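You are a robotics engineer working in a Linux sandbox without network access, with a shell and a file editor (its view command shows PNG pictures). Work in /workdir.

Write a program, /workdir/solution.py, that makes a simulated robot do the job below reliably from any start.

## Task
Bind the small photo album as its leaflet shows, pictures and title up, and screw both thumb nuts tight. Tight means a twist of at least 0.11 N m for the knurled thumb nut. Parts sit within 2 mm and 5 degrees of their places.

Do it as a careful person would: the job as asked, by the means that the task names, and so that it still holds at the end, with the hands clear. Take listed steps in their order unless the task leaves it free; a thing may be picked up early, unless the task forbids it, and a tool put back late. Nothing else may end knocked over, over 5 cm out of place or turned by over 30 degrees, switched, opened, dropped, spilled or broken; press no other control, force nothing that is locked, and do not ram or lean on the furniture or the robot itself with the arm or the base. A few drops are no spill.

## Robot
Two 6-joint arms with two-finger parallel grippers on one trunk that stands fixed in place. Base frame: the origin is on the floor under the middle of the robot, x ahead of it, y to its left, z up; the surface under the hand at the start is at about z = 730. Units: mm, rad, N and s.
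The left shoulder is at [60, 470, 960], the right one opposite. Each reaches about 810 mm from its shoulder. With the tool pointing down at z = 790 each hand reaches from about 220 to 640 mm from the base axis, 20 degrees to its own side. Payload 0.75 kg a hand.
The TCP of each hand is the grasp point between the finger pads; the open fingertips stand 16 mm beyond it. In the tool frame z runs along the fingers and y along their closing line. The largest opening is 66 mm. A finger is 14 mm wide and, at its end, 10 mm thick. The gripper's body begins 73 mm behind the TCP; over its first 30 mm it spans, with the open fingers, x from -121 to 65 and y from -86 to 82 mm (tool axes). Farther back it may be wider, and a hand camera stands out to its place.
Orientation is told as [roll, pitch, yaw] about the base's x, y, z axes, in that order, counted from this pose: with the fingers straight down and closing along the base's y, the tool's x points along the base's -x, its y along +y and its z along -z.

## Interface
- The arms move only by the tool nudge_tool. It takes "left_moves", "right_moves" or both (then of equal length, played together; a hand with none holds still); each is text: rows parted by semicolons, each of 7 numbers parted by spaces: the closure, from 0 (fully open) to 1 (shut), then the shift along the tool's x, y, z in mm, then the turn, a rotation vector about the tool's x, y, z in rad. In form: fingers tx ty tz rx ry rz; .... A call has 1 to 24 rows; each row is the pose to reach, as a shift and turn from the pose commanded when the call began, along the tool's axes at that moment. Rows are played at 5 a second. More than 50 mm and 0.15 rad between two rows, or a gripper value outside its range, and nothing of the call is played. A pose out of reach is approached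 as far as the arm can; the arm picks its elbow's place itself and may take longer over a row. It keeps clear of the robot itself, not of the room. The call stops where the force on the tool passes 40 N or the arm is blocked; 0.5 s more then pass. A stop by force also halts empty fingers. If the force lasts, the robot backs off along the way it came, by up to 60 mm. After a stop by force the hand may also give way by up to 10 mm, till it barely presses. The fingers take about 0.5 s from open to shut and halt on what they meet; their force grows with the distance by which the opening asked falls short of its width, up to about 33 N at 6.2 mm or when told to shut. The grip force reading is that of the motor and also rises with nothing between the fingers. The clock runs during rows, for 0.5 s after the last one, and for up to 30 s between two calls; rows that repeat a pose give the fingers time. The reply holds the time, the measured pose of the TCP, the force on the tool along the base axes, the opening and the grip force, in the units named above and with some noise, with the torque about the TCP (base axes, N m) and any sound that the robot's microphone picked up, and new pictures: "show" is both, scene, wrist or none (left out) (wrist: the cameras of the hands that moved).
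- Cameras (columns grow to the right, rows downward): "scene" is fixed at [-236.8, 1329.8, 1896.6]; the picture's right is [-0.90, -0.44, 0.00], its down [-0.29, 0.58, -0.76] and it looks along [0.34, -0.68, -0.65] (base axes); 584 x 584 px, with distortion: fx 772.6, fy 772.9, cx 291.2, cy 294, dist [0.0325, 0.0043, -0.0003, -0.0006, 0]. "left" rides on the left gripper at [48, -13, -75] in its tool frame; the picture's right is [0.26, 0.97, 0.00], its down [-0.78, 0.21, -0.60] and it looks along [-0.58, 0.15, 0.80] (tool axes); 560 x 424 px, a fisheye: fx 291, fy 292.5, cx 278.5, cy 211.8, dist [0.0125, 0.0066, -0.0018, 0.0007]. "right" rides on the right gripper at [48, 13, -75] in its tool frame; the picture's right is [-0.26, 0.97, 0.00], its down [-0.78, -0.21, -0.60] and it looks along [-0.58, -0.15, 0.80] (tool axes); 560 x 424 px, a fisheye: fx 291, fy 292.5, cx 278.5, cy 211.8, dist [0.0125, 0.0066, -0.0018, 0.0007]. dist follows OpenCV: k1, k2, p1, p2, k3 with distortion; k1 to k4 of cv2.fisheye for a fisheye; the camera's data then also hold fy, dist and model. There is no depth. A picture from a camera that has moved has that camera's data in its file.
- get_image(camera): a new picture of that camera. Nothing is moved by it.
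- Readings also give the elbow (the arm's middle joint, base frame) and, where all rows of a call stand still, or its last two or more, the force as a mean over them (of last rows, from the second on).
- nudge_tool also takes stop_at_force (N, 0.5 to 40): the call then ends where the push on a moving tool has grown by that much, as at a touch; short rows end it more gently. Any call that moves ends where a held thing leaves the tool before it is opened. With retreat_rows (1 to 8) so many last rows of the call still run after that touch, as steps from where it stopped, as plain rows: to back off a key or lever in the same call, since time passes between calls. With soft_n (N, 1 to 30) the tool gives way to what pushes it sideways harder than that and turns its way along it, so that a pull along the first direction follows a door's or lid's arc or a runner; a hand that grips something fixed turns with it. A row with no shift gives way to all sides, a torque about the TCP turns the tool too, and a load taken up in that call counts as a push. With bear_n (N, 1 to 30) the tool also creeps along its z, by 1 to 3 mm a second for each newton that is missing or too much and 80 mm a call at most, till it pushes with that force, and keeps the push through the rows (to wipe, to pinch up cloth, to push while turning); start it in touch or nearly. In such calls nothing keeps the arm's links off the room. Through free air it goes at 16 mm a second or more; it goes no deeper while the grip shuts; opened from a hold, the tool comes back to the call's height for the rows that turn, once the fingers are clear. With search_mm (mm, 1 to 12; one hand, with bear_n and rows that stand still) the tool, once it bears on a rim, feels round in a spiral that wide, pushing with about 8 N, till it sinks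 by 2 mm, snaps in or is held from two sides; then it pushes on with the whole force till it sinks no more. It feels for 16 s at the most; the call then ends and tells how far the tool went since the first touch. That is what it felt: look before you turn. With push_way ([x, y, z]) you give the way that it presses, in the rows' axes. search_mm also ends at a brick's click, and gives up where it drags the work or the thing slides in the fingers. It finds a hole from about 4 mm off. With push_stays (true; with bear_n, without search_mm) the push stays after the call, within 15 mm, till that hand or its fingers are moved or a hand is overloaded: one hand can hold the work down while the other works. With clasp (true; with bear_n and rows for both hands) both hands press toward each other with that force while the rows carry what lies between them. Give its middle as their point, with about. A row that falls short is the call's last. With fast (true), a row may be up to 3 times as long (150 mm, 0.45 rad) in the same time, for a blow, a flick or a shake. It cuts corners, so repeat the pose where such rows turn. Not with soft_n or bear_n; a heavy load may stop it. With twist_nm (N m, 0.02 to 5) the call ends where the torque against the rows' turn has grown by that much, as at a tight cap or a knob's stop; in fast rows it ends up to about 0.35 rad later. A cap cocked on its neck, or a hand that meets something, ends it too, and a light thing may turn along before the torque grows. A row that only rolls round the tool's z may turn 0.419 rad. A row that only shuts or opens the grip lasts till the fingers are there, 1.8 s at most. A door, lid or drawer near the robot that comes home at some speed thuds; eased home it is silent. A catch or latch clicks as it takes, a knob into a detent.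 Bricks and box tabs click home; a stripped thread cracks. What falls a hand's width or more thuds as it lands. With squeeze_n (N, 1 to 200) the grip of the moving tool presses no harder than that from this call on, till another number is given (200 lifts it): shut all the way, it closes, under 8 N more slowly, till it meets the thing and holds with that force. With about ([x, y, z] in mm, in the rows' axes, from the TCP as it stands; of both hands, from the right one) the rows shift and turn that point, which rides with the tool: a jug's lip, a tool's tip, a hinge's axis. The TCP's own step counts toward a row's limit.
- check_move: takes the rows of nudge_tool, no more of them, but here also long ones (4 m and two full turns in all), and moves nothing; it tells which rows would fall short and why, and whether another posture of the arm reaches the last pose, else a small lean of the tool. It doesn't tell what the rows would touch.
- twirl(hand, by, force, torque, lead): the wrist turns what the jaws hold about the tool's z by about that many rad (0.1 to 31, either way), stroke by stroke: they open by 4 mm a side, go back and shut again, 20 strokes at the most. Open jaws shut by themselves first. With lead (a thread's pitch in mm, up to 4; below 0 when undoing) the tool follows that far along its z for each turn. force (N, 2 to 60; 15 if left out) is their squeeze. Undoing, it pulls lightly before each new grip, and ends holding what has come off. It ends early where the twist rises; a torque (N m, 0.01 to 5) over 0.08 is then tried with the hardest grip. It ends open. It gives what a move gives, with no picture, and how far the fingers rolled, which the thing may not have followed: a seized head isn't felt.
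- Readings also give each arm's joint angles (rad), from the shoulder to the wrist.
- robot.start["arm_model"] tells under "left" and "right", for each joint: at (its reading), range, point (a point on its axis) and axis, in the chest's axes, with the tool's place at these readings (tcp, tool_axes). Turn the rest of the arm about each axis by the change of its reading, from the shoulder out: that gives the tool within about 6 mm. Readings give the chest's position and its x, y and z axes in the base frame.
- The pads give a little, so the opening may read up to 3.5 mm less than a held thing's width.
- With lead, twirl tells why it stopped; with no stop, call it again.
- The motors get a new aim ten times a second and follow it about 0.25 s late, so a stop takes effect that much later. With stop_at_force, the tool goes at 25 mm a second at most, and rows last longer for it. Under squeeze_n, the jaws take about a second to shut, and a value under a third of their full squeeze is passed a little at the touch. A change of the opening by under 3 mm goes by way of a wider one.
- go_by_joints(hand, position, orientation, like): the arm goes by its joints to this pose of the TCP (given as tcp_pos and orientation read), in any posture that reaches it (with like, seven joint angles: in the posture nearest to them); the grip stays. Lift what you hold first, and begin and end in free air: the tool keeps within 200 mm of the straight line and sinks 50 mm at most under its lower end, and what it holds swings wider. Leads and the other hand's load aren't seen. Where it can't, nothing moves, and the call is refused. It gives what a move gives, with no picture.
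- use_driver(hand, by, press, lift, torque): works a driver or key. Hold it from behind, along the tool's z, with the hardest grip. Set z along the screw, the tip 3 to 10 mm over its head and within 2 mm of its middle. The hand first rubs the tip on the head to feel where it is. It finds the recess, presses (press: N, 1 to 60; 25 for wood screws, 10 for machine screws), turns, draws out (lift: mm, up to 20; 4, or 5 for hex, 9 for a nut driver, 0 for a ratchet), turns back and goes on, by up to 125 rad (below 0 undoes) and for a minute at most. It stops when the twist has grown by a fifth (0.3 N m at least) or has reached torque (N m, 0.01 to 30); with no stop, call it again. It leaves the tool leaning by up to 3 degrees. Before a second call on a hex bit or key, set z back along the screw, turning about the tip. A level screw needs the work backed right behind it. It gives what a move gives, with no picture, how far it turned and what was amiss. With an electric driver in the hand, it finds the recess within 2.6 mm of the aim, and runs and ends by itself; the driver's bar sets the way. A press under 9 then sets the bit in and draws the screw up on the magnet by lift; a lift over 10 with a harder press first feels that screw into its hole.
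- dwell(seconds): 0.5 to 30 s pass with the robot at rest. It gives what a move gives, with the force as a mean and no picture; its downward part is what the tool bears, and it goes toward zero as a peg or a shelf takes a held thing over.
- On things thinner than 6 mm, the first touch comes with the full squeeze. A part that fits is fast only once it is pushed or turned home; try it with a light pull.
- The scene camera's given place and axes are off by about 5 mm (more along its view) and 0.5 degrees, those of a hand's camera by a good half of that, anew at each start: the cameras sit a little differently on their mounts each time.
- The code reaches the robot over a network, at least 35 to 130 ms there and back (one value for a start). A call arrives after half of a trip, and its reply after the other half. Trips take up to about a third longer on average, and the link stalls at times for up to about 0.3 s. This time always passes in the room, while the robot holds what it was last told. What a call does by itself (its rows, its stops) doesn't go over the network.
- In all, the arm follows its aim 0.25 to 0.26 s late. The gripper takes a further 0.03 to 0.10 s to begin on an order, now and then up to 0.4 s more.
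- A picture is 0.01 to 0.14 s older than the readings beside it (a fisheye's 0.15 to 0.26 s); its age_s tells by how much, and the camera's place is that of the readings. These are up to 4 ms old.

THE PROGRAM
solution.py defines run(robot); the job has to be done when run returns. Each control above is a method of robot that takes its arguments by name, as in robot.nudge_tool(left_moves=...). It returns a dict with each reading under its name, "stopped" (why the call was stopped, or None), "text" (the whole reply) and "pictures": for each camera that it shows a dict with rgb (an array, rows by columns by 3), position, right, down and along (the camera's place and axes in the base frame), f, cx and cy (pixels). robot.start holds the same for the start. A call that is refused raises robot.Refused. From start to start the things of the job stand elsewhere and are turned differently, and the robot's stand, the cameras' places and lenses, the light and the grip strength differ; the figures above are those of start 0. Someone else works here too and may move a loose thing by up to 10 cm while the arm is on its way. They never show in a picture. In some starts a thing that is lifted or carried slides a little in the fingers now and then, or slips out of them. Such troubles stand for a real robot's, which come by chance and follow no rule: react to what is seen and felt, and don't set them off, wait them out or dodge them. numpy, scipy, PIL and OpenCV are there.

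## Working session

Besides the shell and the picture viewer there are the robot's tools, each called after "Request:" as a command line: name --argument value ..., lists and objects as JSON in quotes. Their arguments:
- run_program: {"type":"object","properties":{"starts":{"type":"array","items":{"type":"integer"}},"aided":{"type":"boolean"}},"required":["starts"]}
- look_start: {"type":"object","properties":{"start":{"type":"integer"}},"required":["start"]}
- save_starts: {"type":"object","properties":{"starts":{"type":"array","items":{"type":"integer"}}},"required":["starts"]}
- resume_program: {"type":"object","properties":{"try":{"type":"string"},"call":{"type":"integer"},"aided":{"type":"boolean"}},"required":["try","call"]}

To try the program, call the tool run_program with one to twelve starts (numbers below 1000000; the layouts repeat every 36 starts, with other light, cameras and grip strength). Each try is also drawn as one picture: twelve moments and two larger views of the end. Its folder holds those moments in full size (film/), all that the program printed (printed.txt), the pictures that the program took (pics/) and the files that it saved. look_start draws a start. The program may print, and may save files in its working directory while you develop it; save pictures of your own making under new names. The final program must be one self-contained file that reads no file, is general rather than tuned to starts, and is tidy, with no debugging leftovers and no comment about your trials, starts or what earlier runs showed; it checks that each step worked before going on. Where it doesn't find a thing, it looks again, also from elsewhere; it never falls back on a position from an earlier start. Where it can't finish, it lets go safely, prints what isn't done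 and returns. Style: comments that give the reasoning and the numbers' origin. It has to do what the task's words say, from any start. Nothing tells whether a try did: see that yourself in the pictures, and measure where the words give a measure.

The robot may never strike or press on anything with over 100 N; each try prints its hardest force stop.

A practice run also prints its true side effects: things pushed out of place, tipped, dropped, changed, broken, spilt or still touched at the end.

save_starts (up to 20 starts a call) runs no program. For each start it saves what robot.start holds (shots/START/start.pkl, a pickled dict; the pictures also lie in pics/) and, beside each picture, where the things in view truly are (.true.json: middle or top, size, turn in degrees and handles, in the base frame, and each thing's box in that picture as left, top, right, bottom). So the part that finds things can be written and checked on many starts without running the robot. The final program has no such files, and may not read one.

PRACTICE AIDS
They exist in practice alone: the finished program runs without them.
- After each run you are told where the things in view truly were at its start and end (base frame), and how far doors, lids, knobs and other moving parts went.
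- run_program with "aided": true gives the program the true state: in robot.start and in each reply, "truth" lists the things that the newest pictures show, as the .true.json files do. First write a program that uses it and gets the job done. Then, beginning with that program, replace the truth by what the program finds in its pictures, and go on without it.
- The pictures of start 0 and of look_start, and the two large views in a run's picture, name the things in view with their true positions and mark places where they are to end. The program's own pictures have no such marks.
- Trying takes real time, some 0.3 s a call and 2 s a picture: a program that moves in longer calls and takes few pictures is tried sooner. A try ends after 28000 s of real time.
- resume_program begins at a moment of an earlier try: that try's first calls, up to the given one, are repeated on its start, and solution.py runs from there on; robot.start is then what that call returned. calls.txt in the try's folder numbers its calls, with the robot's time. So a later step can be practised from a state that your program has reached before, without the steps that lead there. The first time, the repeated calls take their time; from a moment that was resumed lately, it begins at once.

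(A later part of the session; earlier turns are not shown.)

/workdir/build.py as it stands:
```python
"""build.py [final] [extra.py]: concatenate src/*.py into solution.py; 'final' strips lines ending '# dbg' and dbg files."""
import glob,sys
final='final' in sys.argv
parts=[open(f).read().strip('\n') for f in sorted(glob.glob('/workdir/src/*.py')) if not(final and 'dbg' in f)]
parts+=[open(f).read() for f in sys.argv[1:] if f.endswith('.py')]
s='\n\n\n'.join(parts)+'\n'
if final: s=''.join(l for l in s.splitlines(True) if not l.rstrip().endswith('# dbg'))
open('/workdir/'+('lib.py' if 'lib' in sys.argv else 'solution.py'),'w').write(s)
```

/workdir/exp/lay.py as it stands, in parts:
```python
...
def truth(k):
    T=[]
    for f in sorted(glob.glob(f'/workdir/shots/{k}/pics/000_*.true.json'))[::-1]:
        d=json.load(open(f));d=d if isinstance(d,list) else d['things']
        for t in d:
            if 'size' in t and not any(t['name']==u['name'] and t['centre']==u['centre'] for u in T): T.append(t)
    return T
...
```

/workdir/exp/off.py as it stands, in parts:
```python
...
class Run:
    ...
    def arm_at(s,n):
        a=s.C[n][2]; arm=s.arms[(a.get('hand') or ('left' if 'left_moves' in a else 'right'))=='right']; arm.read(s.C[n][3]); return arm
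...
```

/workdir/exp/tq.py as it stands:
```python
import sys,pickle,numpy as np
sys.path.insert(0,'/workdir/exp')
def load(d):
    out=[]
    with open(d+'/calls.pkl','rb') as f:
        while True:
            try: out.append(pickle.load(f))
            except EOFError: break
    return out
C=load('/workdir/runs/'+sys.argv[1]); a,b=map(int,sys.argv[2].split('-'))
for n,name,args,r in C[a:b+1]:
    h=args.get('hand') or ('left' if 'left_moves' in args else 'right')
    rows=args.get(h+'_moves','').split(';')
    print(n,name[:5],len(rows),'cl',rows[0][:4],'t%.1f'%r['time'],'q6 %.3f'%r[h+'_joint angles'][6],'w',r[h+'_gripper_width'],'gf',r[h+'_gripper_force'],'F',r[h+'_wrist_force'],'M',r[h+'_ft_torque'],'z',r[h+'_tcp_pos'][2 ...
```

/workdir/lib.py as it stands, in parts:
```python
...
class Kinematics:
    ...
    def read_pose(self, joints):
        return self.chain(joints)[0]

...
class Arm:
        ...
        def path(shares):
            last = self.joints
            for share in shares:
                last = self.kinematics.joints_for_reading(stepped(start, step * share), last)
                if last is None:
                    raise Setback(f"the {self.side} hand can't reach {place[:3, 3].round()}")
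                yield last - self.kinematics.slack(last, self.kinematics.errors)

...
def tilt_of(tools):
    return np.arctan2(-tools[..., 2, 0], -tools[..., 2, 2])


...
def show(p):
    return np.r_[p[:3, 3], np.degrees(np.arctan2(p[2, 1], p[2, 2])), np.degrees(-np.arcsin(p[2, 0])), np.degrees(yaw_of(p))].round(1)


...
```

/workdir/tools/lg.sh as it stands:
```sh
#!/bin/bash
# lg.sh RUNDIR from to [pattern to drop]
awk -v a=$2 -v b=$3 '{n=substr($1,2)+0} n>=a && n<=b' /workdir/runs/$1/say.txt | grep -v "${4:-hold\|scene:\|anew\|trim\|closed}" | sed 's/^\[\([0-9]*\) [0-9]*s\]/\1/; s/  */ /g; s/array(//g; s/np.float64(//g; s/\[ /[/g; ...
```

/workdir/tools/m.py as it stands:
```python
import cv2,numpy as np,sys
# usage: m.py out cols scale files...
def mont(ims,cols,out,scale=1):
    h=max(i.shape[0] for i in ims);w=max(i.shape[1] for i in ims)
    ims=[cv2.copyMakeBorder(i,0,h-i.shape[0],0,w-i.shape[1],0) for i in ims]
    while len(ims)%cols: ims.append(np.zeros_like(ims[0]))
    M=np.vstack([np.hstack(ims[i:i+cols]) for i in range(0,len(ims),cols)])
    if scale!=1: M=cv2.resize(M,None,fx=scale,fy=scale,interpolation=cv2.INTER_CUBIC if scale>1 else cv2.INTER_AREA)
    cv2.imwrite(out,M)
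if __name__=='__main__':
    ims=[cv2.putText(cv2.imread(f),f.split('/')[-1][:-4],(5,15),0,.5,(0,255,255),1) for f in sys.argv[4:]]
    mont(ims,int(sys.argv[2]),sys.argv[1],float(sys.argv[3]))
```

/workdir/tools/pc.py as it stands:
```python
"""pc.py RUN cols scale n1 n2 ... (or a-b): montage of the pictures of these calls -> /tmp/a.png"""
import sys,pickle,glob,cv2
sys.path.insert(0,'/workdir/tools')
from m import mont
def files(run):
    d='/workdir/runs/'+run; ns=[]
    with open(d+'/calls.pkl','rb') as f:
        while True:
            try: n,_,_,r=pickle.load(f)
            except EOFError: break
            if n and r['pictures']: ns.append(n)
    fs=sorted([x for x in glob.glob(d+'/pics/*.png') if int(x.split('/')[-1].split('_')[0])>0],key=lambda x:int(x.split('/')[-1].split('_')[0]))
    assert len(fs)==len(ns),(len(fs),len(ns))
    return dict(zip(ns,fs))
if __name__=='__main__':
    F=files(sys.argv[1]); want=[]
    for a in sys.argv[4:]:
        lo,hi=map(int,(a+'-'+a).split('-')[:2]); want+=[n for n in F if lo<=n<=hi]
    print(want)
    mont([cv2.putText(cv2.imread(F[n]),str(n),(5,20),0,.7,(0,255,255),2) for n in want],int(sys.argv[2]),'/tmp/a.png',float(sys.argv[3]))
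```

View /tmp/a.png

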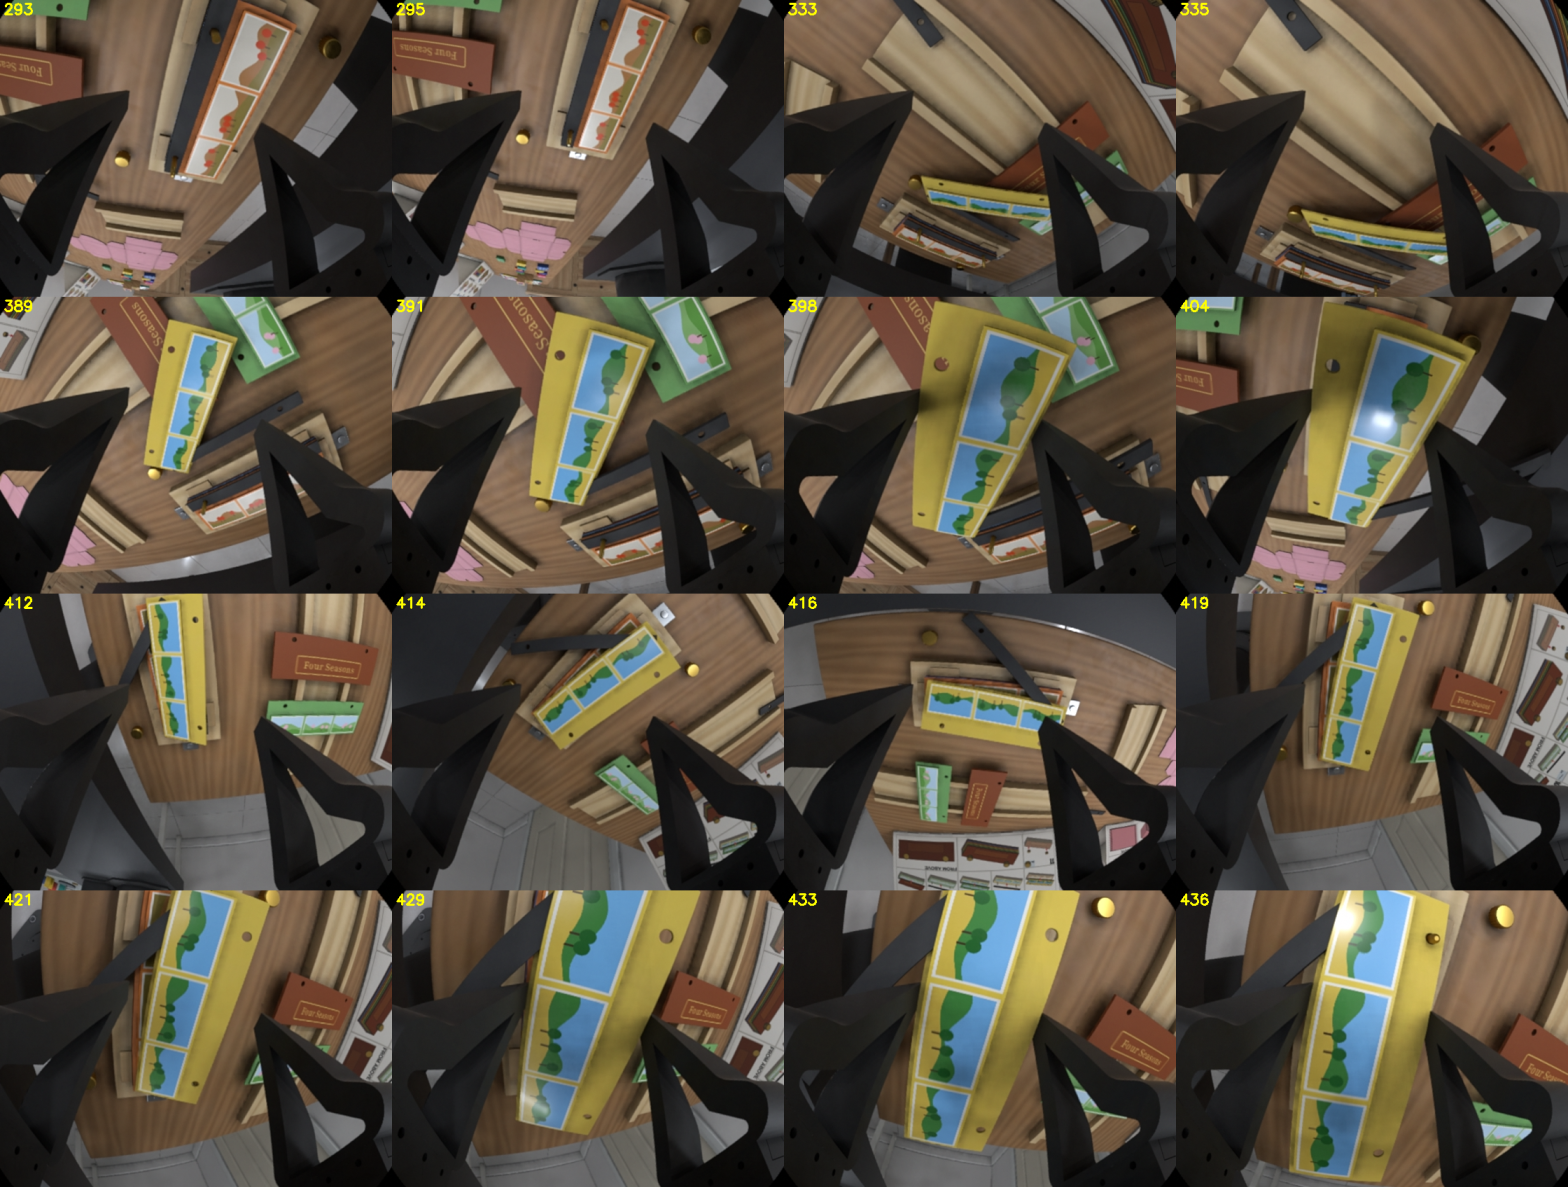

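```bash
cd /workdir; python tools/pc.py 023_start28 2 1.4 391 398 404 414; python exp/tq.py 023_start28 396-406; python exp/rp.py runs/023_start28 397-405 | cut -c1-200
```

```text
[391, 398, 404, 414]
396 nudge 3 cl 1.00 t800.1 q6 -2.911 w 56.8 gf 21.9 F [0.8, -2.2, 3.2] M [0.15, 0.25, 0.13] z 773.5  
397 nudge 7 cl 1.00 t802.2 q6 -2.923 w 56.8 gf 22.1 F [0.8, 0.7, -5.2] M [-0.18, -0.19, -0.09] z 816.9  
398 nudge 2 cl 1.00 t803.1 q6 -2.923 w 56.8 gf 21.7 F [0.1, 0.2, -5.2] M [-0.15, -0.14, -0.07] z 817.4  
399 nudge 4 cl 1.00 t804.7 q6 -2.962 w 56.8 gf 22.1 F [0.0, 1.6, -3.8] M [-0.15, -0.14, -0.04] z 871.8  
400 nudge 24 cl 1.00 t810.1 q6 -1.545 w 56.8 gf 21.9 F [7.1, -10.2, -1.8] M [-0.04, -0.08, -0.09] z 870.2  
401 nudge 24 cl 1.00 t815.5 q6 1.395 w 56.8 gf 21.6 F [7.2, -9.5, -3.3] M [-0.18, -0.14, -0.07] z 870.9  
402 nudge 22 cl 1.00 t820.6 q6 2.707 w 56.8 gf 21.6 F [1.7, -4.5, -3.0] M [0.02, -0.07, -0.05] z 873.3  
403 nudge 4 cl 1.00 t822.0 q6 2.710 w 56.8 gf 22.0 F [0.7, -1.6, 9.1] M [0.16, 0.74, -0.08] z 833.3  
404 nudge 2 cl 1.00 t823.0 q6 2.710 w 56.9 gf 21.7 F [1.8, -1.2, 7.1] M [0.16, 0.73, -0.07] z 832.4  
405 nudge 5 cl 1.00 t825.0 q6 2.812 w 0.0 gf 16.7 F [1.0, -3.9, -0.9] M [-0.1, -0.05, -0.04] z 807.8 stopped in row 5 (left hand): the held thing left the tool;  
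406 go_by 1 cl  t825.8 q6 2.810 w 0.0 gf 15.6 F [-0.8, 3.1, -1.6] M [-0.16, -0.15, -0.07] z 807.9  
397 l 7 daim [  27.3 -118.8  -23.6   17.5   96.8   -9.4] dq [ 21.7 -74.9 -19.9  15.   99.4 -11.4] lead [  2.5 -33.4  -0.8  10.1  -1.4  -5. ] dx [-7.6 -6.5 43.4] Fz -5.2
398 l 2 daim [0. 0. 0. 0. 0. 0.] dq [ 0.2  0.1 -2.1  0.4  1.9 -0.6] lead [  2.3 -33.5   1.3   9.7  -3.4  -4.4] dx [ 0.1 -0.3  0.5] Fz -5.2
399 l 4 daim [ -0.6 -77.6 -59.1  18.7 135.2 -42.4] dq [ -0.1 -85.  -41.3  22.6 124.7 -39. ] lead [  1.8 -26.1 -16.5   5.8   7.1  -7.9] dx [-1.5  1.9 54.4] Fz -3.8
400 l 24 daim [  41.6  -22.7   55.6   61.3   29.4 1426.7] dq [  42.5  -22.3   34.4   57.1   33.7 1419.2] lead [  0.9 -26.5   4.7  10.    2.7  -0.3] dx [-33.5  -7.5  -1.6] Fz -1.8
401 l 24 daim [  84.9  -44.7   62.4  124.6   70.  2946.3] dq [  82.6  -41.2   57.1  126.8   71.9 2937.2] lead [  3.2 -30.   10.    7.9   0.9   8.7] dx [-67.3 -11.4   0.7] Fz -3.3
402 l 22 daim [  37.7  -19.9   27.7   55.2   31.2 1307.7] dq [  39.1  -23.2   31.2   54.6   35.5 1313.1] lead [  1.7 -26.7   6.5   8.5  -3.4   3.3] dx [-32.1  -1.2   2.4] Fz -3.0
403 l 4 daim [   1.2  104.5   47.8   -4.3 -122.1    4.5] dq [   2.7   54.7   48.8    0.9 -116.1    3.5] lead [ 0.2 23.2  5.5  3.3 -9.5  4.3] dx [ -1.1  -2.1 -40. ] Fz 9.1
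404 l 2 daim [0. 0. 0. 0. 0. 0.] dq [ 0.5  1.4  0.7 -0.6 -3.4  0.9] lead [-0.2 21.7  4.8  3.9 -6.   3.4] dx [ 0.  -0.3 -0.9] Fz 7.1
405 l 5 daim [  46.2   81.8  -76.  -106.6   58.9   95.1] dq [  41.6   89.9  -58.5 -107.3   47.4   99.6] lead [  4.4  13.6 -12.7   4.6   5.4  -1.2] dx [  0.8   0.1 -24.6] Fz -0.9
```

View /tmp/a.png

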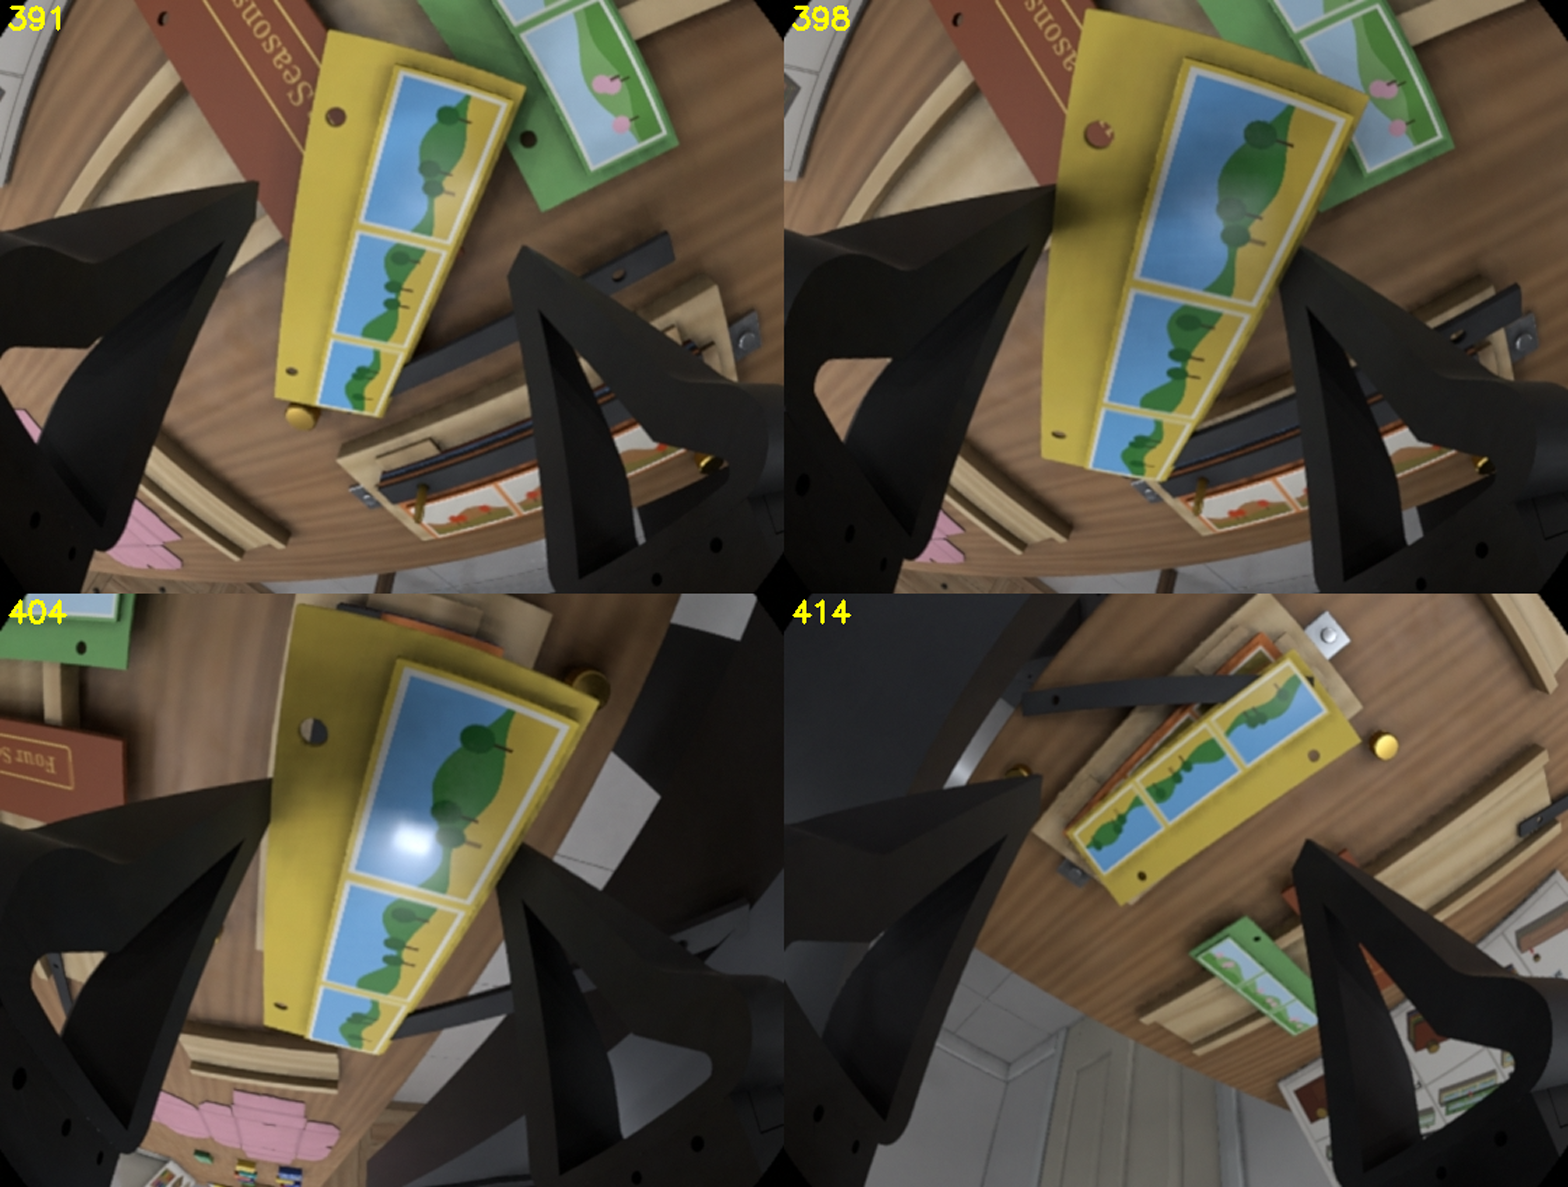

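```bash
cd /workdir
python build.py lib; cd exp; time (NB=1 OMP_NUM_THREADS=1 python p1.py $(seq 0 17) > /tmp/d0.txt 2>&1 & NB=1 OMP_NUM_THREADS=1 python p1.py $(seq 18 35) > /tmp/d1.txt 2>&1; wait); cat /tmp/d0.txt /tmp/d1.txt | sed 's/  */ /g'
```

```text
0 blL3/5 spL0/10 (orR4/5^16) orR1/10 spL1/10 yeL0/0 spL2/20 grL3/5 (spL4/-30^16) spL0/-5 frL0/0 thL0/0 thL1/10
1 (blL4/25^16) blL1/-5 spL3/0 (PULLr7 50) orR0/5 (spL4/5^16) spL0/10 yeL1/15 (spL4/-20^16) spL0/10 grR0/5 (spL6/35^16) spL0/10 (frL4/30^16) frL1/10 thR0/0 thR0/-10
2 blL0/5 spL2/-10 orR5/-10 spL3/10 yeL0/5 (spL4/10^16) spL0/0 (B:thR1/24^0) grR0/0 (PULLl6 80) spL2/10 frR1/10 thR0/0 thR0/10
3 blL0/-5 spL1/-10 orR1/5 spL2/-15 yeL0/0 spL0/10 grR2/-15 (spL4/40^16) spL0/0 frL2/10 thL1/10 thR2/25
4 blL1/-10 spL1/-10 orR0/0 spL1/10 yeL0/0 spL0/5 grR0/0 (spL5/40^16) spL0/-10 frL2/15 thR0/-5 thR1/10
5 blL3/5 spL0/0 orR0/5 spL1/5 (PULLl6 80) (B:spL0/20^16) yeL3/5 spL0/-5 grL2/5 (spL4/30^16) spL0/0 frL0/0 thL0/-5 thL0/5
6 blL1/-5 (spL4/15^2) spL0/0 orR0/-5 (spL4/10^16) spL0/0 yeL1/10 spL0/5 grR1/0 spL1/10 (frR4/30^16) frR1/-10 thR0/0 thL0/0
7 blL3/0 spL3/-15 (orR4/10^2) orR1/5 (B:yeL0/10^2) (spL4/30^2) spL1/10 yeL0/5 (PULLl6 80) (PULLl6 80) spL1/-20 grL1/0 spL4/-15 frL1/-5 thL0/-5 thL1/15
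8 blL0/0 spL0/0 orR0/0 (B:yeL0/0^16) spL1/10 yeL0/0 (PULLl8 80) (spL5/40^16) spL0/-10 grR0/0 (PULLl6 80) spL1/10 frL2/5 thR0/-5 thR0/10
9 blL1/10 spL1/5 orR0/0 spL1/10 yeL2/-10 spL2/15 grL0/0 (PULLl7 80) spL2/-20 frL1/5 thR0/-5 thL2/-15
10 blL3/0 spL1/10 (B:spL1/5^2) orL0/0 spL0/0 yeL2/-10 spL1/10 grR1/0 spL1/10 frL0/0 thR0/0 thR1/10
11 blL1/15 spL1/15 orR2/0 spL1/15 yeL0/5 spL1/5 grL2/-25 spL2/-15 frL0/0 thL1/10 thL2/25
12 blL2/10 spL0/5 orR0/5 spL2/15 yeL0/5 (spL4/5^16) spL1/5 (grR4/25^16) grR1/-5 (spL4/15^16) spL0/5 frL4/25 thR0/0 thR1/20
13 blL0/5 spL0/10 orR0/0 spL1/5 yeL0/5 spL0/10 grR0/5 spL0/10 (frL4/5^2) frR1/5 thR0/0 thL0/5
14 blL0/5 spL1/10 (orR4/20^2) orL0/5 spL1/10 yeL0/0 spL0/0 (grR5/30^2) grL1/5 (spL4/15^16) spL0/-10 frL3/20 thR0/5 thL0/0
15 blL3/5 spL1/-15 (orR4/15^2) orR1/0 spL1/15 yeL0/0 spL0/0 (grR4/25^2) grR1/0 spL1/10 frL2/10 thR0/5 thL0/-10
16 blL0/0 spL2/5 orR4/25 (spL4/-5^2) spL0/0 yeL0/10 spL1/10 grL4/25 spL2/15 frL1/10 thL0/5 thL1/15
17 blL0/-5 (B:yeL0/40^16) spL2/20 (B:thR0/4^0) orR1/0 spL2/20 yeL0/-5 (spL4/-30^16) spL0/-5 grL1/0 (PULLl6 80) spL1/15 frL0/-5 thL0/5 thL0/5
18 blL0/5 spL1/10 orR0/0 (spL5/40^16) spL0/-10 yeL0/-5 spL0/5 grR1/5 spL0/10 frL2/15 thR0/-5 thL6/35
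19 blL1/5 spL0/10 orR2/0 spL1/5 (B:spL0/25^2) yeL2/5 spL1/10 grR0/0 (spL4/5^16) spL1/5 frR2/-25 thR0/0 thR1/-10
20 blL1/-5 spL0/10 orR0/-5 spL0/10 yeL0/5 spL1/5 (grR4/20^2) grL0/5 (spL4/-5^16) spL0/5 (frR5/30^2) frR1/-5 thR0/-5 thR1/20
21 blL4/5 spL1/15 (orR4/10^2) orL2/10 spL4/30 yeL1/5 (spL4/-20^16) spL0/0 grL1/0 (PULLl6 80) spL2/20 frL0/0 thL0/0 thL1/10
22 blL1/-5 spL0/10 orR0/10 spL0/10 yeL1/5 spL1/5 grR0/-5 spL1/5 frR1/10 thR1/-15 thR1/20
23 blL1/15 spL2/25 (B:thR0/18^0) orR1/5 spL2/25 (B:spL0/15^2) yeL2/10 spR1/5 (PULLr10 25) (PULLr7 80) grR1/0 (PULLl8 80) spL2/20 frR1/10 thR0/0 thR0/5
24 (B:spL1/-5^0) blL1/5 spL1/0 orR1/10 spL2/20 yeL0/0 spL1/15 grL3/10 (spL4/30^16) spL0/0 frL0/0 thR3/30 (thR23/-77[ 299. -127. 738.]^0) thL0/0
25 blL0/0 spL1/15 (B:thR0/-13^0) orR0/0 (PULLr7 80) spR3/10 yeL1/10 (PULLl6 80) spL4/-15 (grR4/30^16) grR1/0 (PULLl6 80) spL1/-15 frL1/5 thL0/0 thR1/20
26 blL0/0 spL1/5 (orR4/-5^16) orR1/10 spL1/-15 yeL0/5 spL1/10 grL3/10 (spL4/35^16) spL0/0 frL0/0 thL0/-5 thL1/-20
27 (B:spL1/35^16) blL1/-5 spL1/10 orR0/5 spL1/-15 yeL1/-5 spL0/10 grR0/5 spL1/0 (frR5/35^16) frR1/5 thR0/-5 (thR7/-37^0) thR0/5
28 blL0/-5 (spL4/5^16) spL0/0 (orR4/10^2) orL1/10 (spL4/15^16) spL0/-5 yeL2/-5 (spL4/20^16) spL0/0 grL2/0 (spL4/10^16) spL0/0 frL0/0 thL0/-5 thL0/10
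29 blL1/10 spL1/15 orR0/0 spL1/5 yeL0/5 spL0/5 grR0/5 (PULLl6 80) spL1/10 (frR4/25^16) frR1/5 thR0/-10 thR1/-15
30 blL1/10 spL0/10 orR0/0 spL2/-5 yeL1/5 spL1/5 grR0/5 spL1/10 frR2/10 thR0/5 thR0/10
31 blL0/5 spL0/0 orR0/10 spL1/15 yeL3/-25 spL1/20 grL1/0 (PULLl8 80) spL2/20 frL0/0 thR0/5 thR3/30
32 blL1/5 spL1/10 orR1/-10 spL1/15 yeL1/5 spL1/10 (grR5/30^2) grR1/-5 spL1/10 frL2/15 thR0/-5 thR0/10
33 blL0/5 spL1/5 orR0/0 spL2/15 (B:spL0/15^16) yeL1/-5 spL0/5 (grR4/20^16) grR1/-10 spL0/5 frL3/15 thR0/0 thR1/10
34 blL0/-5 spL0/10 orR1/5 spL1/10 yeL0/0 spL0/5 (grR5/35^2) grR1/5 spL1/10 frL2/10 thR0/5 thL1/20
35 blL3/15 spL3/25 orR0/5 (spL4/-5^16) spR1/10 (PULLl9 80) (yeL4/0^16) yeR1/10 (spR4/-20^16) spR1/0 grR0/0 (PULLl8 80) spL3/25 (frL7/35^16) frR1/10 thR1/-15 thR1/-15
real	3m1.024s
user	5m8.109s
sys	0m22.859s
```

```bash
cd /workdir/exp; cat > hard.py <<'EOF'
from lay import truth
import numpy as np
for k in range(36):
    T=truth(k);j=[t for t in T if 'back c' in t['name']][0]
    out=[]
    for t in T:
        if not any(w in t['name'] for w in('page','spacer','front cover','nut')) or 'rest' in t['name']: continue
        c=t['centre'];d=min(np.hypot(c[0]-60,c[1]-470),np.hypot(c[0]-60,c[1]+470))
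        tl=min(t['tilt'],180-t['tilt'])
        if c[0]<270 and 'nut' not in t['name'] or d>570 or tl>12:
            out.append('%s(%d,%d,%d y%d t%d d%d)'%(t['name'].replace('album ','').replace('knurled thumb ','')[:3],*c,t['yaw'],t['tilt'],d))
    print(k,'jig',np.round(j['centre'][:2]).astype(int),' '.join(out))
EOF
python hard.py; cat lay.py | head -40
```

```text
0 jig [285 100] spa(252,415,747 y119 t0 d199) gre(479,-5,748 y-1 t0 d625) fro(482,84,748 y-1 t0 d571)
1 jig [335 -50] ora(332,-247,744 y-13 t23 d351) spa(561,60,747 y8 t0 d647) gre(555,-184,748 y-3 t0 d571) fro(524,7,748 y179 t0 d655)
2 jig [285   0] ora(426,-235,745 y177 t23 d434) spa(239,366,745 y-79 t9 d207) gre(420,-136,754 y-7 t15 d491) fro(457,-13,748 y-5 t0 d605) nut(356,-131,747 y-54 t15 d450)
3 jig [335   0] ora(516,-107,748 y-129 t0 d582) fro(527,45,748 y12 t0 d631) nut(641,-145,737 y-130 t0 d665)
4 jig [335   0] spa(257,313,731 y-103 t0 d251) fro(520,10,748 y0 t0 d650)
5 jig [285 100] spa(246,390,755 y-93 t9 d202) gre(481,19,748 y-4 t0 d616)
6 jig [335   0] blu(469,52,747 y179 t10 d584) gre(529,-111,748 y2 t0 d590) spa(588,208,740 y-101 t18 d589) fro(527,-22,748 y2 t0 d647)
7 jig [285 100] spa(233,368,747 y-86 t0 d200) ora(470,-68,748 y0 t0 d574) spa(200,303,731 y-88 t0 d217) yel(415,371,747 y101 t14 d368) gre(470,21,748 y0 t0 d608) fro(533,159,743 y-87 t18 d566)
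8 jig [285   0] spa(197,321,731 y78 t0 d202) spa(265,226,744 y-92 t9 d318) gre(482,-83,748 y2 t0 d572) fro(479,5,748 y2 t0 d625)
9 jig [285  50] spa(209,403,747 y-66 t0 d163) fro(486,40,748 y3 t0 d605)
10 jig [335   0] blu(443,388,741 y-89 t16 d391) ora(458,73,746 y108 t15 d562) gre(511,-185,744 y82 t14 d533) spa(476,97,747 y53 t15 d558)
11 jig [285 100] gre(525,91,744 y87 t9 d599) nut(544,11,737 y58 t0 d667)
12 jig [385   0] gre(562,-95,748 y-7 t0 d626) fro(528,26,748 y15 t0 d645) nut(630,-210,737 y-57 t0 d626)
13 jig [335 -50] gre(550,-139,748 y-3 t0 d591) fro(558,162,748 y128 t0 d585)
14 jig [385  50] blu(555,135,748 y7 t0 d597) ora(589,-130,748 y7 t0 d628) yel(524,334,748 y121 t23 d483) gre(578,-42,748 y7 t0 d671) fro(566,47,748 y7 t0 d659)
15 jig [335  50] ora(567,-123,748 y7 t0 d614) spa(261,363,747 y-65 t0 d227) gre(557,-35,748 y7 t0 d660) fro(546,53,748 y7 t0 d640)
16 jig [385 100] blu(580,187,748 y-3 t0 d592) ora(516,-119,746 y-178 t22 d575) gre(569,9,748 y-3 t0 d686) fro(575,98,748 y-3 t0 d635) nut(442,-30,737 y141 t0 d582)
17 jig [285 100] spa(220,369,747 y-83 t0 d189) spa(264,375,747 y-83 t0 d225) gre(452,9,748 y-1 t0 d605)
18 jig [335   0] blu(520,99,748 y0 t0 d590) spa(256,301,731 y80 t0 d258) gre(520,-79,748 y0 t0 d603) fro(520,10,748 y0 t0 d650) nut(592,34,737 y-139 t0 d687)
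19 jig [335 -50] blu(496,29,748 y8 t10 d620) ora(329,-236,740 y166 t14 d356) spa(325,278,759 y-62 t16 d327) yel(399,243,745 y8 t14 d407) fro(548,-50,748 y3 t0 d643)
20 jig [385   0] spa(523,62,747 y171 t0 d617) gre(566,-87,748 y4 t0 d634) fro(560,1,748 y4 t0 d685)
21 jig [285 100] spa(216,392,747 y-96 t0 d174) ora(466,-67,748 y-2 t0 d572) spa(260,383,747 y-99 t0 d218) yel(506,297,747 y111 t13 d478) gre(469,22,748 y-2 t0 d606)
22 jig [335 -50] fro(503,-48,748 y3 t0 d611) nut(665,-230,737 y-34 t0 d650)
23 jig [ 385 -100] blu(559,70,748 y4 t0 d639) gre(625,-225,747 y96 t21 d615) spa(595,185,740 y61 t10 d606) fro(578,-89,748 y-2 t0 d643)
24 jig [335 100] gre(525,18,748 y-2 t0 d648) fro(527,107,748 y-2 t0 d591) nut(631,-107,737 y-145 t0 d676) nut(299,-127,738 y-31 t87 d418)
25 jig [285  50] spa(202,-43,731 y-88 t0 d449) spa(200,275,731 y-79 t180 d240) gre(500,-18,748 y0 t0 d630) spa(237,363,747 y95 t0 d206) fro(501,71,748 y0 t0 d594) nut(354,-109,747 y78 t18 d465)
26 jig [335 100] gre(520,30,748 y3 t0 d636) fro(514,119,748 y3 t0 d573)
27 jig [335 -50] spa(263,211,749 y53 t2 d329) gre(537,-99,748 y0 t0 d604) fro(538,-10,748 y0 t0 d663) nut(395,-264,738 y-15 t87 d393)
28 jig [285 100] ora(474,-73,748 y-4 t0 d573) spa(442,470,736 y106 t16 d382) yel(400,432,751 y143 t16 d342) spa(544,355,741 y-112 t60 d497) gre(480,16,748 y-4 t0 d618)
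29 jig [335 -50] blu(538,51,748 y2 t0 d635) spa(255,116,731 y-88 t0 d404) gre(545,-127,748 y2 t0 d594) fro(542,-38,748 y2 t0 d647)
30 jig [335 -50] gre(520,-129,748 y0 t0 d572) fro(532,-40,748 y-167 t0 d638) nut(413,-6,737 y152 t0 d583) nut(599,-250,737 y-137 t0 d582)
31 jig [285 100] blu(392,445,746 y-95 t21 d332) spa(231,467,731 y-104 t0 d171) ora(245,-100,738 y32 t5 d413) gre(470,21,748 y0 t0 d608) nut(551,-120,737 y88 t0 d602)
32 jig [385 -50] ora(551,-130,748 y15 t0 d597) gre(568,-39,748 y3 t0 d666) fro(563,50,748 y3 t0 d655)
33 jig [335   0] blu(534,104,748 y1 t0 d598) spa(268,339,731 y-84 t0 d245) gre(536,-74,748 y1 t0 d619) fro(535,15,748 y1 t0 d657)
34 jig [385  50] gre(570,-29,748 y0 t0 d674) spa(584,179,747 y-178 t0 d599) fro(570,60,748 y0 t0 d654) nut(484,-20,737 y-49 t0 d618)
35 jig [ 335 -150] spa(247,-63,731 y84 t0 d447) yel(466,167,743 y143 t22 d506) spa(514,31,747 y3 t0 d631) fro(563,-105,748 y125 t0 d621)
import json,numpy as np,cv2,sys,glob
sys.path.insert(0,'/workdir/tools');from m import mont
def truth(k):
    T=[]
    for f in sorted(glob.glob(f'/workdir/shots/{k}/pics/000_*.true.json'))[::-1]:
        d=json.load(open(f));d=d if isinstance(d,list) else d['things']
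        for t in d:
            if 'size' in t and not any(t['name']==u['name'] and t['centre']==u['centre'] for u in T): T.append(t)
    return T
COL={'blue':(255,120,40),'orange':(0,140,255),'yellow':(0,230,230),'green':(0,190,0),'front':(40,40,170),'back':(90,90,200),'album spacer':(50,50,50),'nut':(200,0,200),'rest':(170,210,230)}
def draw(T,title='',S=.5):
    I=np.full((int(560*S),int(900*S),3),245,np.uint8);f=lambda p:np.int32(np.c_[(600-p[:,1])*S,(720-p[:,0])*S]*8)
    for s in(470,-470): cv2.circle(I,tuple(f(np.array([[60,s]]))[0].tolist()),int(588*S*8),(200,200,200),1,cv2.LINE_AA,3)
    for t in sorted(T,key=lambda t:t['centre'][2]-(100 if 'rest' in t['name'] or 'back' in t['name'] else 0)):
        c=[v for k,v in COL.items() if k in t['name']]
        if not c: continue
        a=np.radians(t['yaw']);R=np.array([[np.cos(a),-np.sin(a)],[np.sin(a),np.cos(a)]]);w,h=t['size'][:2]
        P=lambda q:f(np.array(q,float)@R.T+t['centre'][:2])
        q=P([(-w/2,-h/2),(w/2,-h/2),(w/2,h/2),(-w/2,h/2)]);cv2.fillConvexPoly(I,q,c[0],cv2.LINE_AA,3);cv2.polylines(I,[q],True,(255,255,255),1,cv2.LINE_AA,3)
        if h==58:
            for p in P([(-60,21),(60,21)]): cv2.circle(I,tuple(p.tolist()),14,(0,0,0),-1,cv2.LINE_AA,3)
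        if t['tilt']>8: cv2.putText(I,str(t['tilt']),tuple((P([(0,0)])[0]//8).tolist()),0,.4,(0,0,255),1)
    cv2.putText(I,title,(3,16),0,.6,(0,0,0),2);return I
if __name__=='__main__':
    for n,r in(('a',range(20)),('b',range(20,36))): mont([draw(truth(k),str(k)) for k in r],4,f'/workdir/view/{n}.png')
```

```bash
cd /workdir; grep -l check_move exp/*.py; W=200 tools/lg.sh 023_start7 0 2000 'hold\|scene:\|anew\|trim\|closed\|over\| in \|down\|PLACED' | grep -n "Pull\|hook\|SETB" | head -20; for f in $(grep -l check_move exp/*.py); do echo "--- $f"; cat $f | head -50; done
```

```text
exp/x6.py
6:93 PLAN Pull spacer left cost 5.9 at [203. 299.8 729.5 -8.9 0.8 91.7] n323 off 45 tilt 32 ask -1 [79.96 2.42 0.]
8:109 hook [-34. 0.9 -62.1 -0.5 0.7 0.2]
9:111 SETBACK row 2 steps farther than a row can; nothing moved
10:120 PLAN Pull spacer left cost 6.1 at [238. 364.3 746. -2.3 0.1 93.] n212 off 73 tilt 32 ask 1 [75.22 -27.25 0.]
11:131 hook [1.9 1.9 0.3 -0.1 0.1 0.3]
20:299 SETBACK the left hand can't reach [532. 293. 777.]
29:484 PLAN Pull spacer left cost 5.9 at [202. 300.5 730.3 -12.9 0.2 90.9] n117 off 45 tilt 32 ask -0 [79.99 1.28 0.]
30:494 hook [-32.5 0.1 -59.7 -0.5 0.7 0.1]
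31:504 PLAN Pull spacer left cost 7.5 at [203.7 299.7 729.4 4. 0.2 91.] n230 off -62 tilt 40 ask 1 [73.12 32.45 0.]
33:518 hook [-43.4 5.1 -65.4 -1.3 1.1 0.7]
34:520 SETBACK row 2 steps farther than a row can; nothing moved
35:529 PLAN Pull spacer left cost 9.3 at [203.2 299.8 729. 4.7 0.4 91.] n237 off -45 tilt 32 ask -0 [79.99 1.39 0.]
37:543 hook [-43.9 -0.5 -76.8 -0.1 -0.1 0.1]
38:545 SETBACK row 2 steps farther than a row can; nothing moved
39:554 PLAN Pull spacer left cost 10.5 at [203.1 300. 728.5 6.3 0. 91.] n203 off -47 tilt 40 ask 2 [63.99 28.38 0.]
41:569 hook [-61.5 1.5 -81.8 -0.1 0.3 0.7]
42:569 SETBACK row 1 steps farther than a row can; nothing moved
43:579 PLAN Pull spacer left cost 6.7 at [204.5 304.1 743.7 -6.6 -3.2 90.6] n110 off -47 tilt 40 ask 5 [74.03 -30.33 0.]
45:593 hook [-50.3 -1. -65.8 -0.3 -0.1 0.]
46:595 SETBACK row 2 steps farther than a row can; nothing moved
--- exp/x6.py
import re
def run(robot):
    robot=Tap(robot);a=Arm(robot,'left');b=Arm(robot,'right');a.take_aim();b.take_aim();b.park();O=[]
    for yaw in np.radians([0,30,60,90,120,150,180,210,240,270,300,330]):
        if not a.reaches(tool_pose(330,230,900,yaw,0)): continue
        a.travel(tool_pose(330,230,900,yaw,0));a.grip(25)
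        for tilt,z in((-.45,746),(0,746),(.45,746),(.6,746),(0,765),(0,775)):
            st=a.kinematics.read_pose(a.aim);X=np.arange(340,150,-8)
            rows=[step_between(st,tool_pose(x,230,z,yaw,tilt)) for x in X]
            r=robot.robot.check_move(left_moves=';'.join(' '.join('%.4f'%v for v in(.62,*s)) for s in rows))
            m=re.search(r"row (\d+): ([^;]*); short by ([\d.]+)",r['text'])
            O.append((yaw,tilt,z,X[int(m[1])-1]+float(m[3]) if m else 150,m[2] if m else ''));say(*O[-1])
    pickle.dump(O,open('probe.pkl','wb'))
```

```bash
cd /workdir; ls runs/*/probe.pkl; cat $(dirname $(ls runs/*/probe.pkl | tail -1))/say.txt | cut -c1-120 | awk '{printf "%.0f %s %s %.0f %s %s %s %s %s| ", $3*57.3,$4,$5,$6,$7,$8,$9,$10,$11; if (NR%6==0) print ""}' | sed 's/the //g' | cut -c1-330; python exp/tq.py 023_start7 100-110; python - <<'EOF'
import sys; sys.path.insert(0,'/workdir/exp')
from off import *
R=Run('023_start7')
for n in (103,105,106,107,108,109):
    a=R.arm_at(n); print(n, show(a.tool), a.kinematics.read_pose(a.joints)[:3,3], np.degrees(tilt_of(a.tool)), a.joints.round(2))
print(R.C[108][3]['text'][:900])
EOF
```

```text
runs/018_start7/probe.pkl
0 time: 0.8 0     | 0 time: 1.6 0     | 0 -0.45 746 340 arm would meet the| 0 0 746 287 arm would meet the| 0 0.45 746 186 arm would meet the| 0 0.6 746 181 arm would meet the| 
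0 0 765 204 arm would meet the| 0 0 775 204 arm would meet the| 30 -0.45 746 322 arm would meet the| 30 0 746 274 arm would meet the| 30 0.45 746 208 arm would meet the| 30 0.6 746 199 arm would meet the| 
30 0 765 228 arm would meet the| 30 0 775 221 arm would meet the| 60 -0.45 746 278 arm would meet the| 60 0 746 257 arm would meet the| 60 0.45 746 239 arm would meet the| 60 0.6 746 234 arm would meet the| 
60 0 765 246 arm would meet the| 60 0 775 226 arm would meet the| 90 -0.45 746 261 arm would meet the| 90 0 746 260 arm would meet the| 90 0.45 746 261 arm would meet the| 90 0.6 746 261 arm would meet the| 
90 0 765 248 arm would meet the| 90 0 775 218 arm would meet the| 120 -0.45 746 239 arm would meet the| 120 0 746 256 arm would meet the| 120 0.45 746 278 arm would meet the| 120 0.6 746 288 arm would meet the| 
120 0 765 237 arm would meet the| 120 0 775 226 arm would meet the| 150 -0.45 746 208 arm would meet the| 150 0 746 242 arm would meet the| 150 0.45 746 357 arm can't take that| 150 0.6 746 380 arm can't take that| 
150 0 765 230 arm would meet the| 150 0 775 221 arm would meet the| 180 -0.45 746 199 arm would meet the| 180 0 746 244 arm would meet the| 180 0.45 746 273 arm would meet the| 180 0.6 746 292 arm would meet the| 
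180 0 765 233 arm would meet the| 180 0 775 204 arm would meet the| 210 -0.45 746 208 arm would meet the| 210 0 746 242 arm would meet the| 210 0.45 746 277 arm would meet the| 210 0.6 746 294 arm would meet the| 
210 0 765 231 arm would meet the| 210 0 775 221 arm would meet the| 240 -0.45 746 242 arm would meet the| 240 0 746 260 arm would meet the| 240 0.45 746 281 arm would meet the| 240 0.6 746 288 arm would meet the| 
240 0 765 249 arm would meet the| 240 0 775 226 arm would meet the| 270 -0.45 746 266 arm would meet the| 270 0 746 265 arm would meet the| 270 0.45 746 266 arm would meet the| 270 0.6 746 266 arm would meet the| 
270 0 765 254 arm would meet the| 270 0 775 218 arm would meet the| 300 -0.45 746 278 arm would meet the| 300 0 746 256 arm would meet the| 300 0.45 746 243 arm would meet the| 300 0.6 746 245 joint 6 at its end| 
300 0 765 243 arm would meet the| 300 0 775 226 arm would meet the| 330 -0.45 746 356 arm can't take that| 330 0 746 274 arm would meet the| 330 0.45 746 208 arm would meet the| 330 0.6 746 200 arm would meet the| 
330 0 765 221 arm would meet the| 330 0 775 221 arm would meet the| 
100 nudge 2 cl 0.00 t226.8 q6 -2.531 w 65.7 gf 0.1 F [1.1, -1.0, 3.0] M [0.13, 0.15, -0.08] z 846.4  
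101 nudge 5 cl 0.00 t228.1 q6 -2.531 w 65.7 gf 0.0 F [-0.5, 1.6, 3.0] M [0.14, 0.16, -0.07] z 845.3  
102 nudge 2 cl 0.00 t229.0 q6 -2.531 w 65.7 gf 0.1 F [0.5, 0.3, 2.9] M [0.12, 0.16, -0.08] z 845.2  
103 nudge 4 cl 0.00 t231.2 q6 -2.536 w 65.7 gf 0.0 F [-0.8, 1.7, -4.4] M [-0.02, -0.06, 0.06] z 876.5  
104 nudge 2 cl 0.00 t232.1 q6 -2.536 w 65.7 gf 0.1 F [-1.8, -0.2, -5.2] M [0.0, -0.04, 0.04] z 876.7  
105 nudge 6 cl 0.00 t235.0 q6 -2.536 w 65.7 gf 0.0 F [0.9, -1.6, 3.1] M [0.13, 0.19, -0.05] z 846.0  
106 nudge 3 cl 1.00 t237.4 q6 -2.536 w 0.0 gf 25.8 F [1.7, 0.4, 2.9] M [0.07, 0.1, -0.04] z 844.9  
107 nudge 8 cl 1.00 t239.6 q6 -2.562 w 0.0 gf 25.7 F [-4.1, 3.6, 2.2] M [0.14, 0.18, -0.04] z 838.5  
108 nudge 12 cl 1.00 t242.6 q6 -2.578 w 0.0 gf 25.9 F [1.8, -0.7, 2.6] M [0.11, 0.19, -0.1] z 815.2  
109 nudge 19 cl 1.00 t246.3 q6 -2.578 w 0.0 gf 26.0 F [1.9, -0.9, 3.5] M [0.1, 0.15, -0.11] z 816.8  
110 nudge 19 cl 1.00 t250.7 q6 -2.627 w 0.0 gf 25.4 F [-6.9, 4.2, 3.2] M [0.02, 0.17, 0.01] z 816.6  
103 [207.1 241.2 878.7 173.7  25.5  -1.5] [205.9 248.8 876.5] 25.591614372592247 [ 0.7  0.1  2.2  0.4  1.2 -2.5]
105 [196.  254.3 847.5 179.3  30.9   1.5] [194.3 262.2 846. ] 30.903013711250978 [ 0.7  0.2  2.2  0.4  1.2 -2.5]
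106 [195.7 254.8 846.4 179.3  30.8   1.6] [194.  262.7 844.9] 30.784315948439588 [ 0.7  0.2  2.2  0.4  1.2 -2.5]
107 [216.4 254.6 839.9 179.4  30.7   1.4] [214.6 262.5 838.5] 30.741034099732268 [ 0.7  0.3  2.2  0.3  1.2 -2.6]
108 [201.5 254.9 816.4 179.7  30.9   1.9] [199.1 262.8 815.2] 30.945804596792343 [ 0.7  0.3  2.2  0.4  1.1 -2.6]
109 [196.9 253.7 818.1 179.3  30.8   1.5] [194.5 261.6 816.8] 30.79999153236764 [ 0.7  0.3  2.2  0.4  1.1 -2.6]
time: 242.6
left_tcp_pos: [199.1, 262.8, 815.2]
left_orientation: [-0.087, -0.546, -3.018]
left_wrist_force: [1.8, -0.7, 2.6]
left_ft_torque: [0.11, 0.19, -0.1]
left_gripper_width: 0.0
left_gripper_force: 25.9
left_joint angles: [0.716, 0.305, 0.0, 2.21, 0.374, 1.105, -2.578]
left_elbow: [172.3, 373.0, 1228.5]
right_tcp_pos: [334.2, -499.7, 981.1]
right_orientation: [-0.017, -0.04, 0.024]
right_wrist_force: [-0.2, 0.3, 0.5]
right_ft_torque: [0.03, -0.07, -0.02]
right_gripper_width: 66.3
right_gripper_force: 0.0
right_joint angles: [-0.099, -0.262, 0.0, 2.119, -0.012, 1.244, -0.12]
right_elbow: [37.9, -469.1, 1265.3]
left joints allow a turn about the tool's z of: [0.349, -5.585]
chest position: [-0.2, -0.1, 959.8]
chest axes: [[1.0, 0.0, 0.0], [0.0, 1.0, 0.0], [0.0, 0.0, 1.0]]
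```

```bash
cd /workdir; python - <<'EOF'
import cv2,numpy as np
a=cv2.imread('runs/023_start7/pics/000_scene.png') if __import__('os').path.exists('runs/023_start7/pics/000_scene.png') else cv2.imread('shots/7/pics/000_scene.png')
print(a.shape)
import glob
f=sorted(glob.glob('runs/023_start7/film/*'));print(f)
EOF
python tools/pc.py 023_start7 3 0.9 96-120
```

```text
(584, 584, 3)
['runs/023_start7/film/00_0s.png', 'runs/023_start7/film/01_45s.png', 'runs/023_start7/film/02_85s.png', 'runs/023_start7/film/03_160s.png', 'runs/023_start7/film/04_228s.png', 'runs/023_start7/film/05_319s.png', 'runs/023_start7/film/06_440s.png', 'runs/023_start7/film/07_608s.png', 'runs/023_start7/film/08_796s.png', 'runs/023_start7/film/09_980s.png', 'runs/023_start7/film/10_1150s.png', 'runs/023_start7/film/11_1309s.png']
[100, 102, 104, 116, 118, 120]
```

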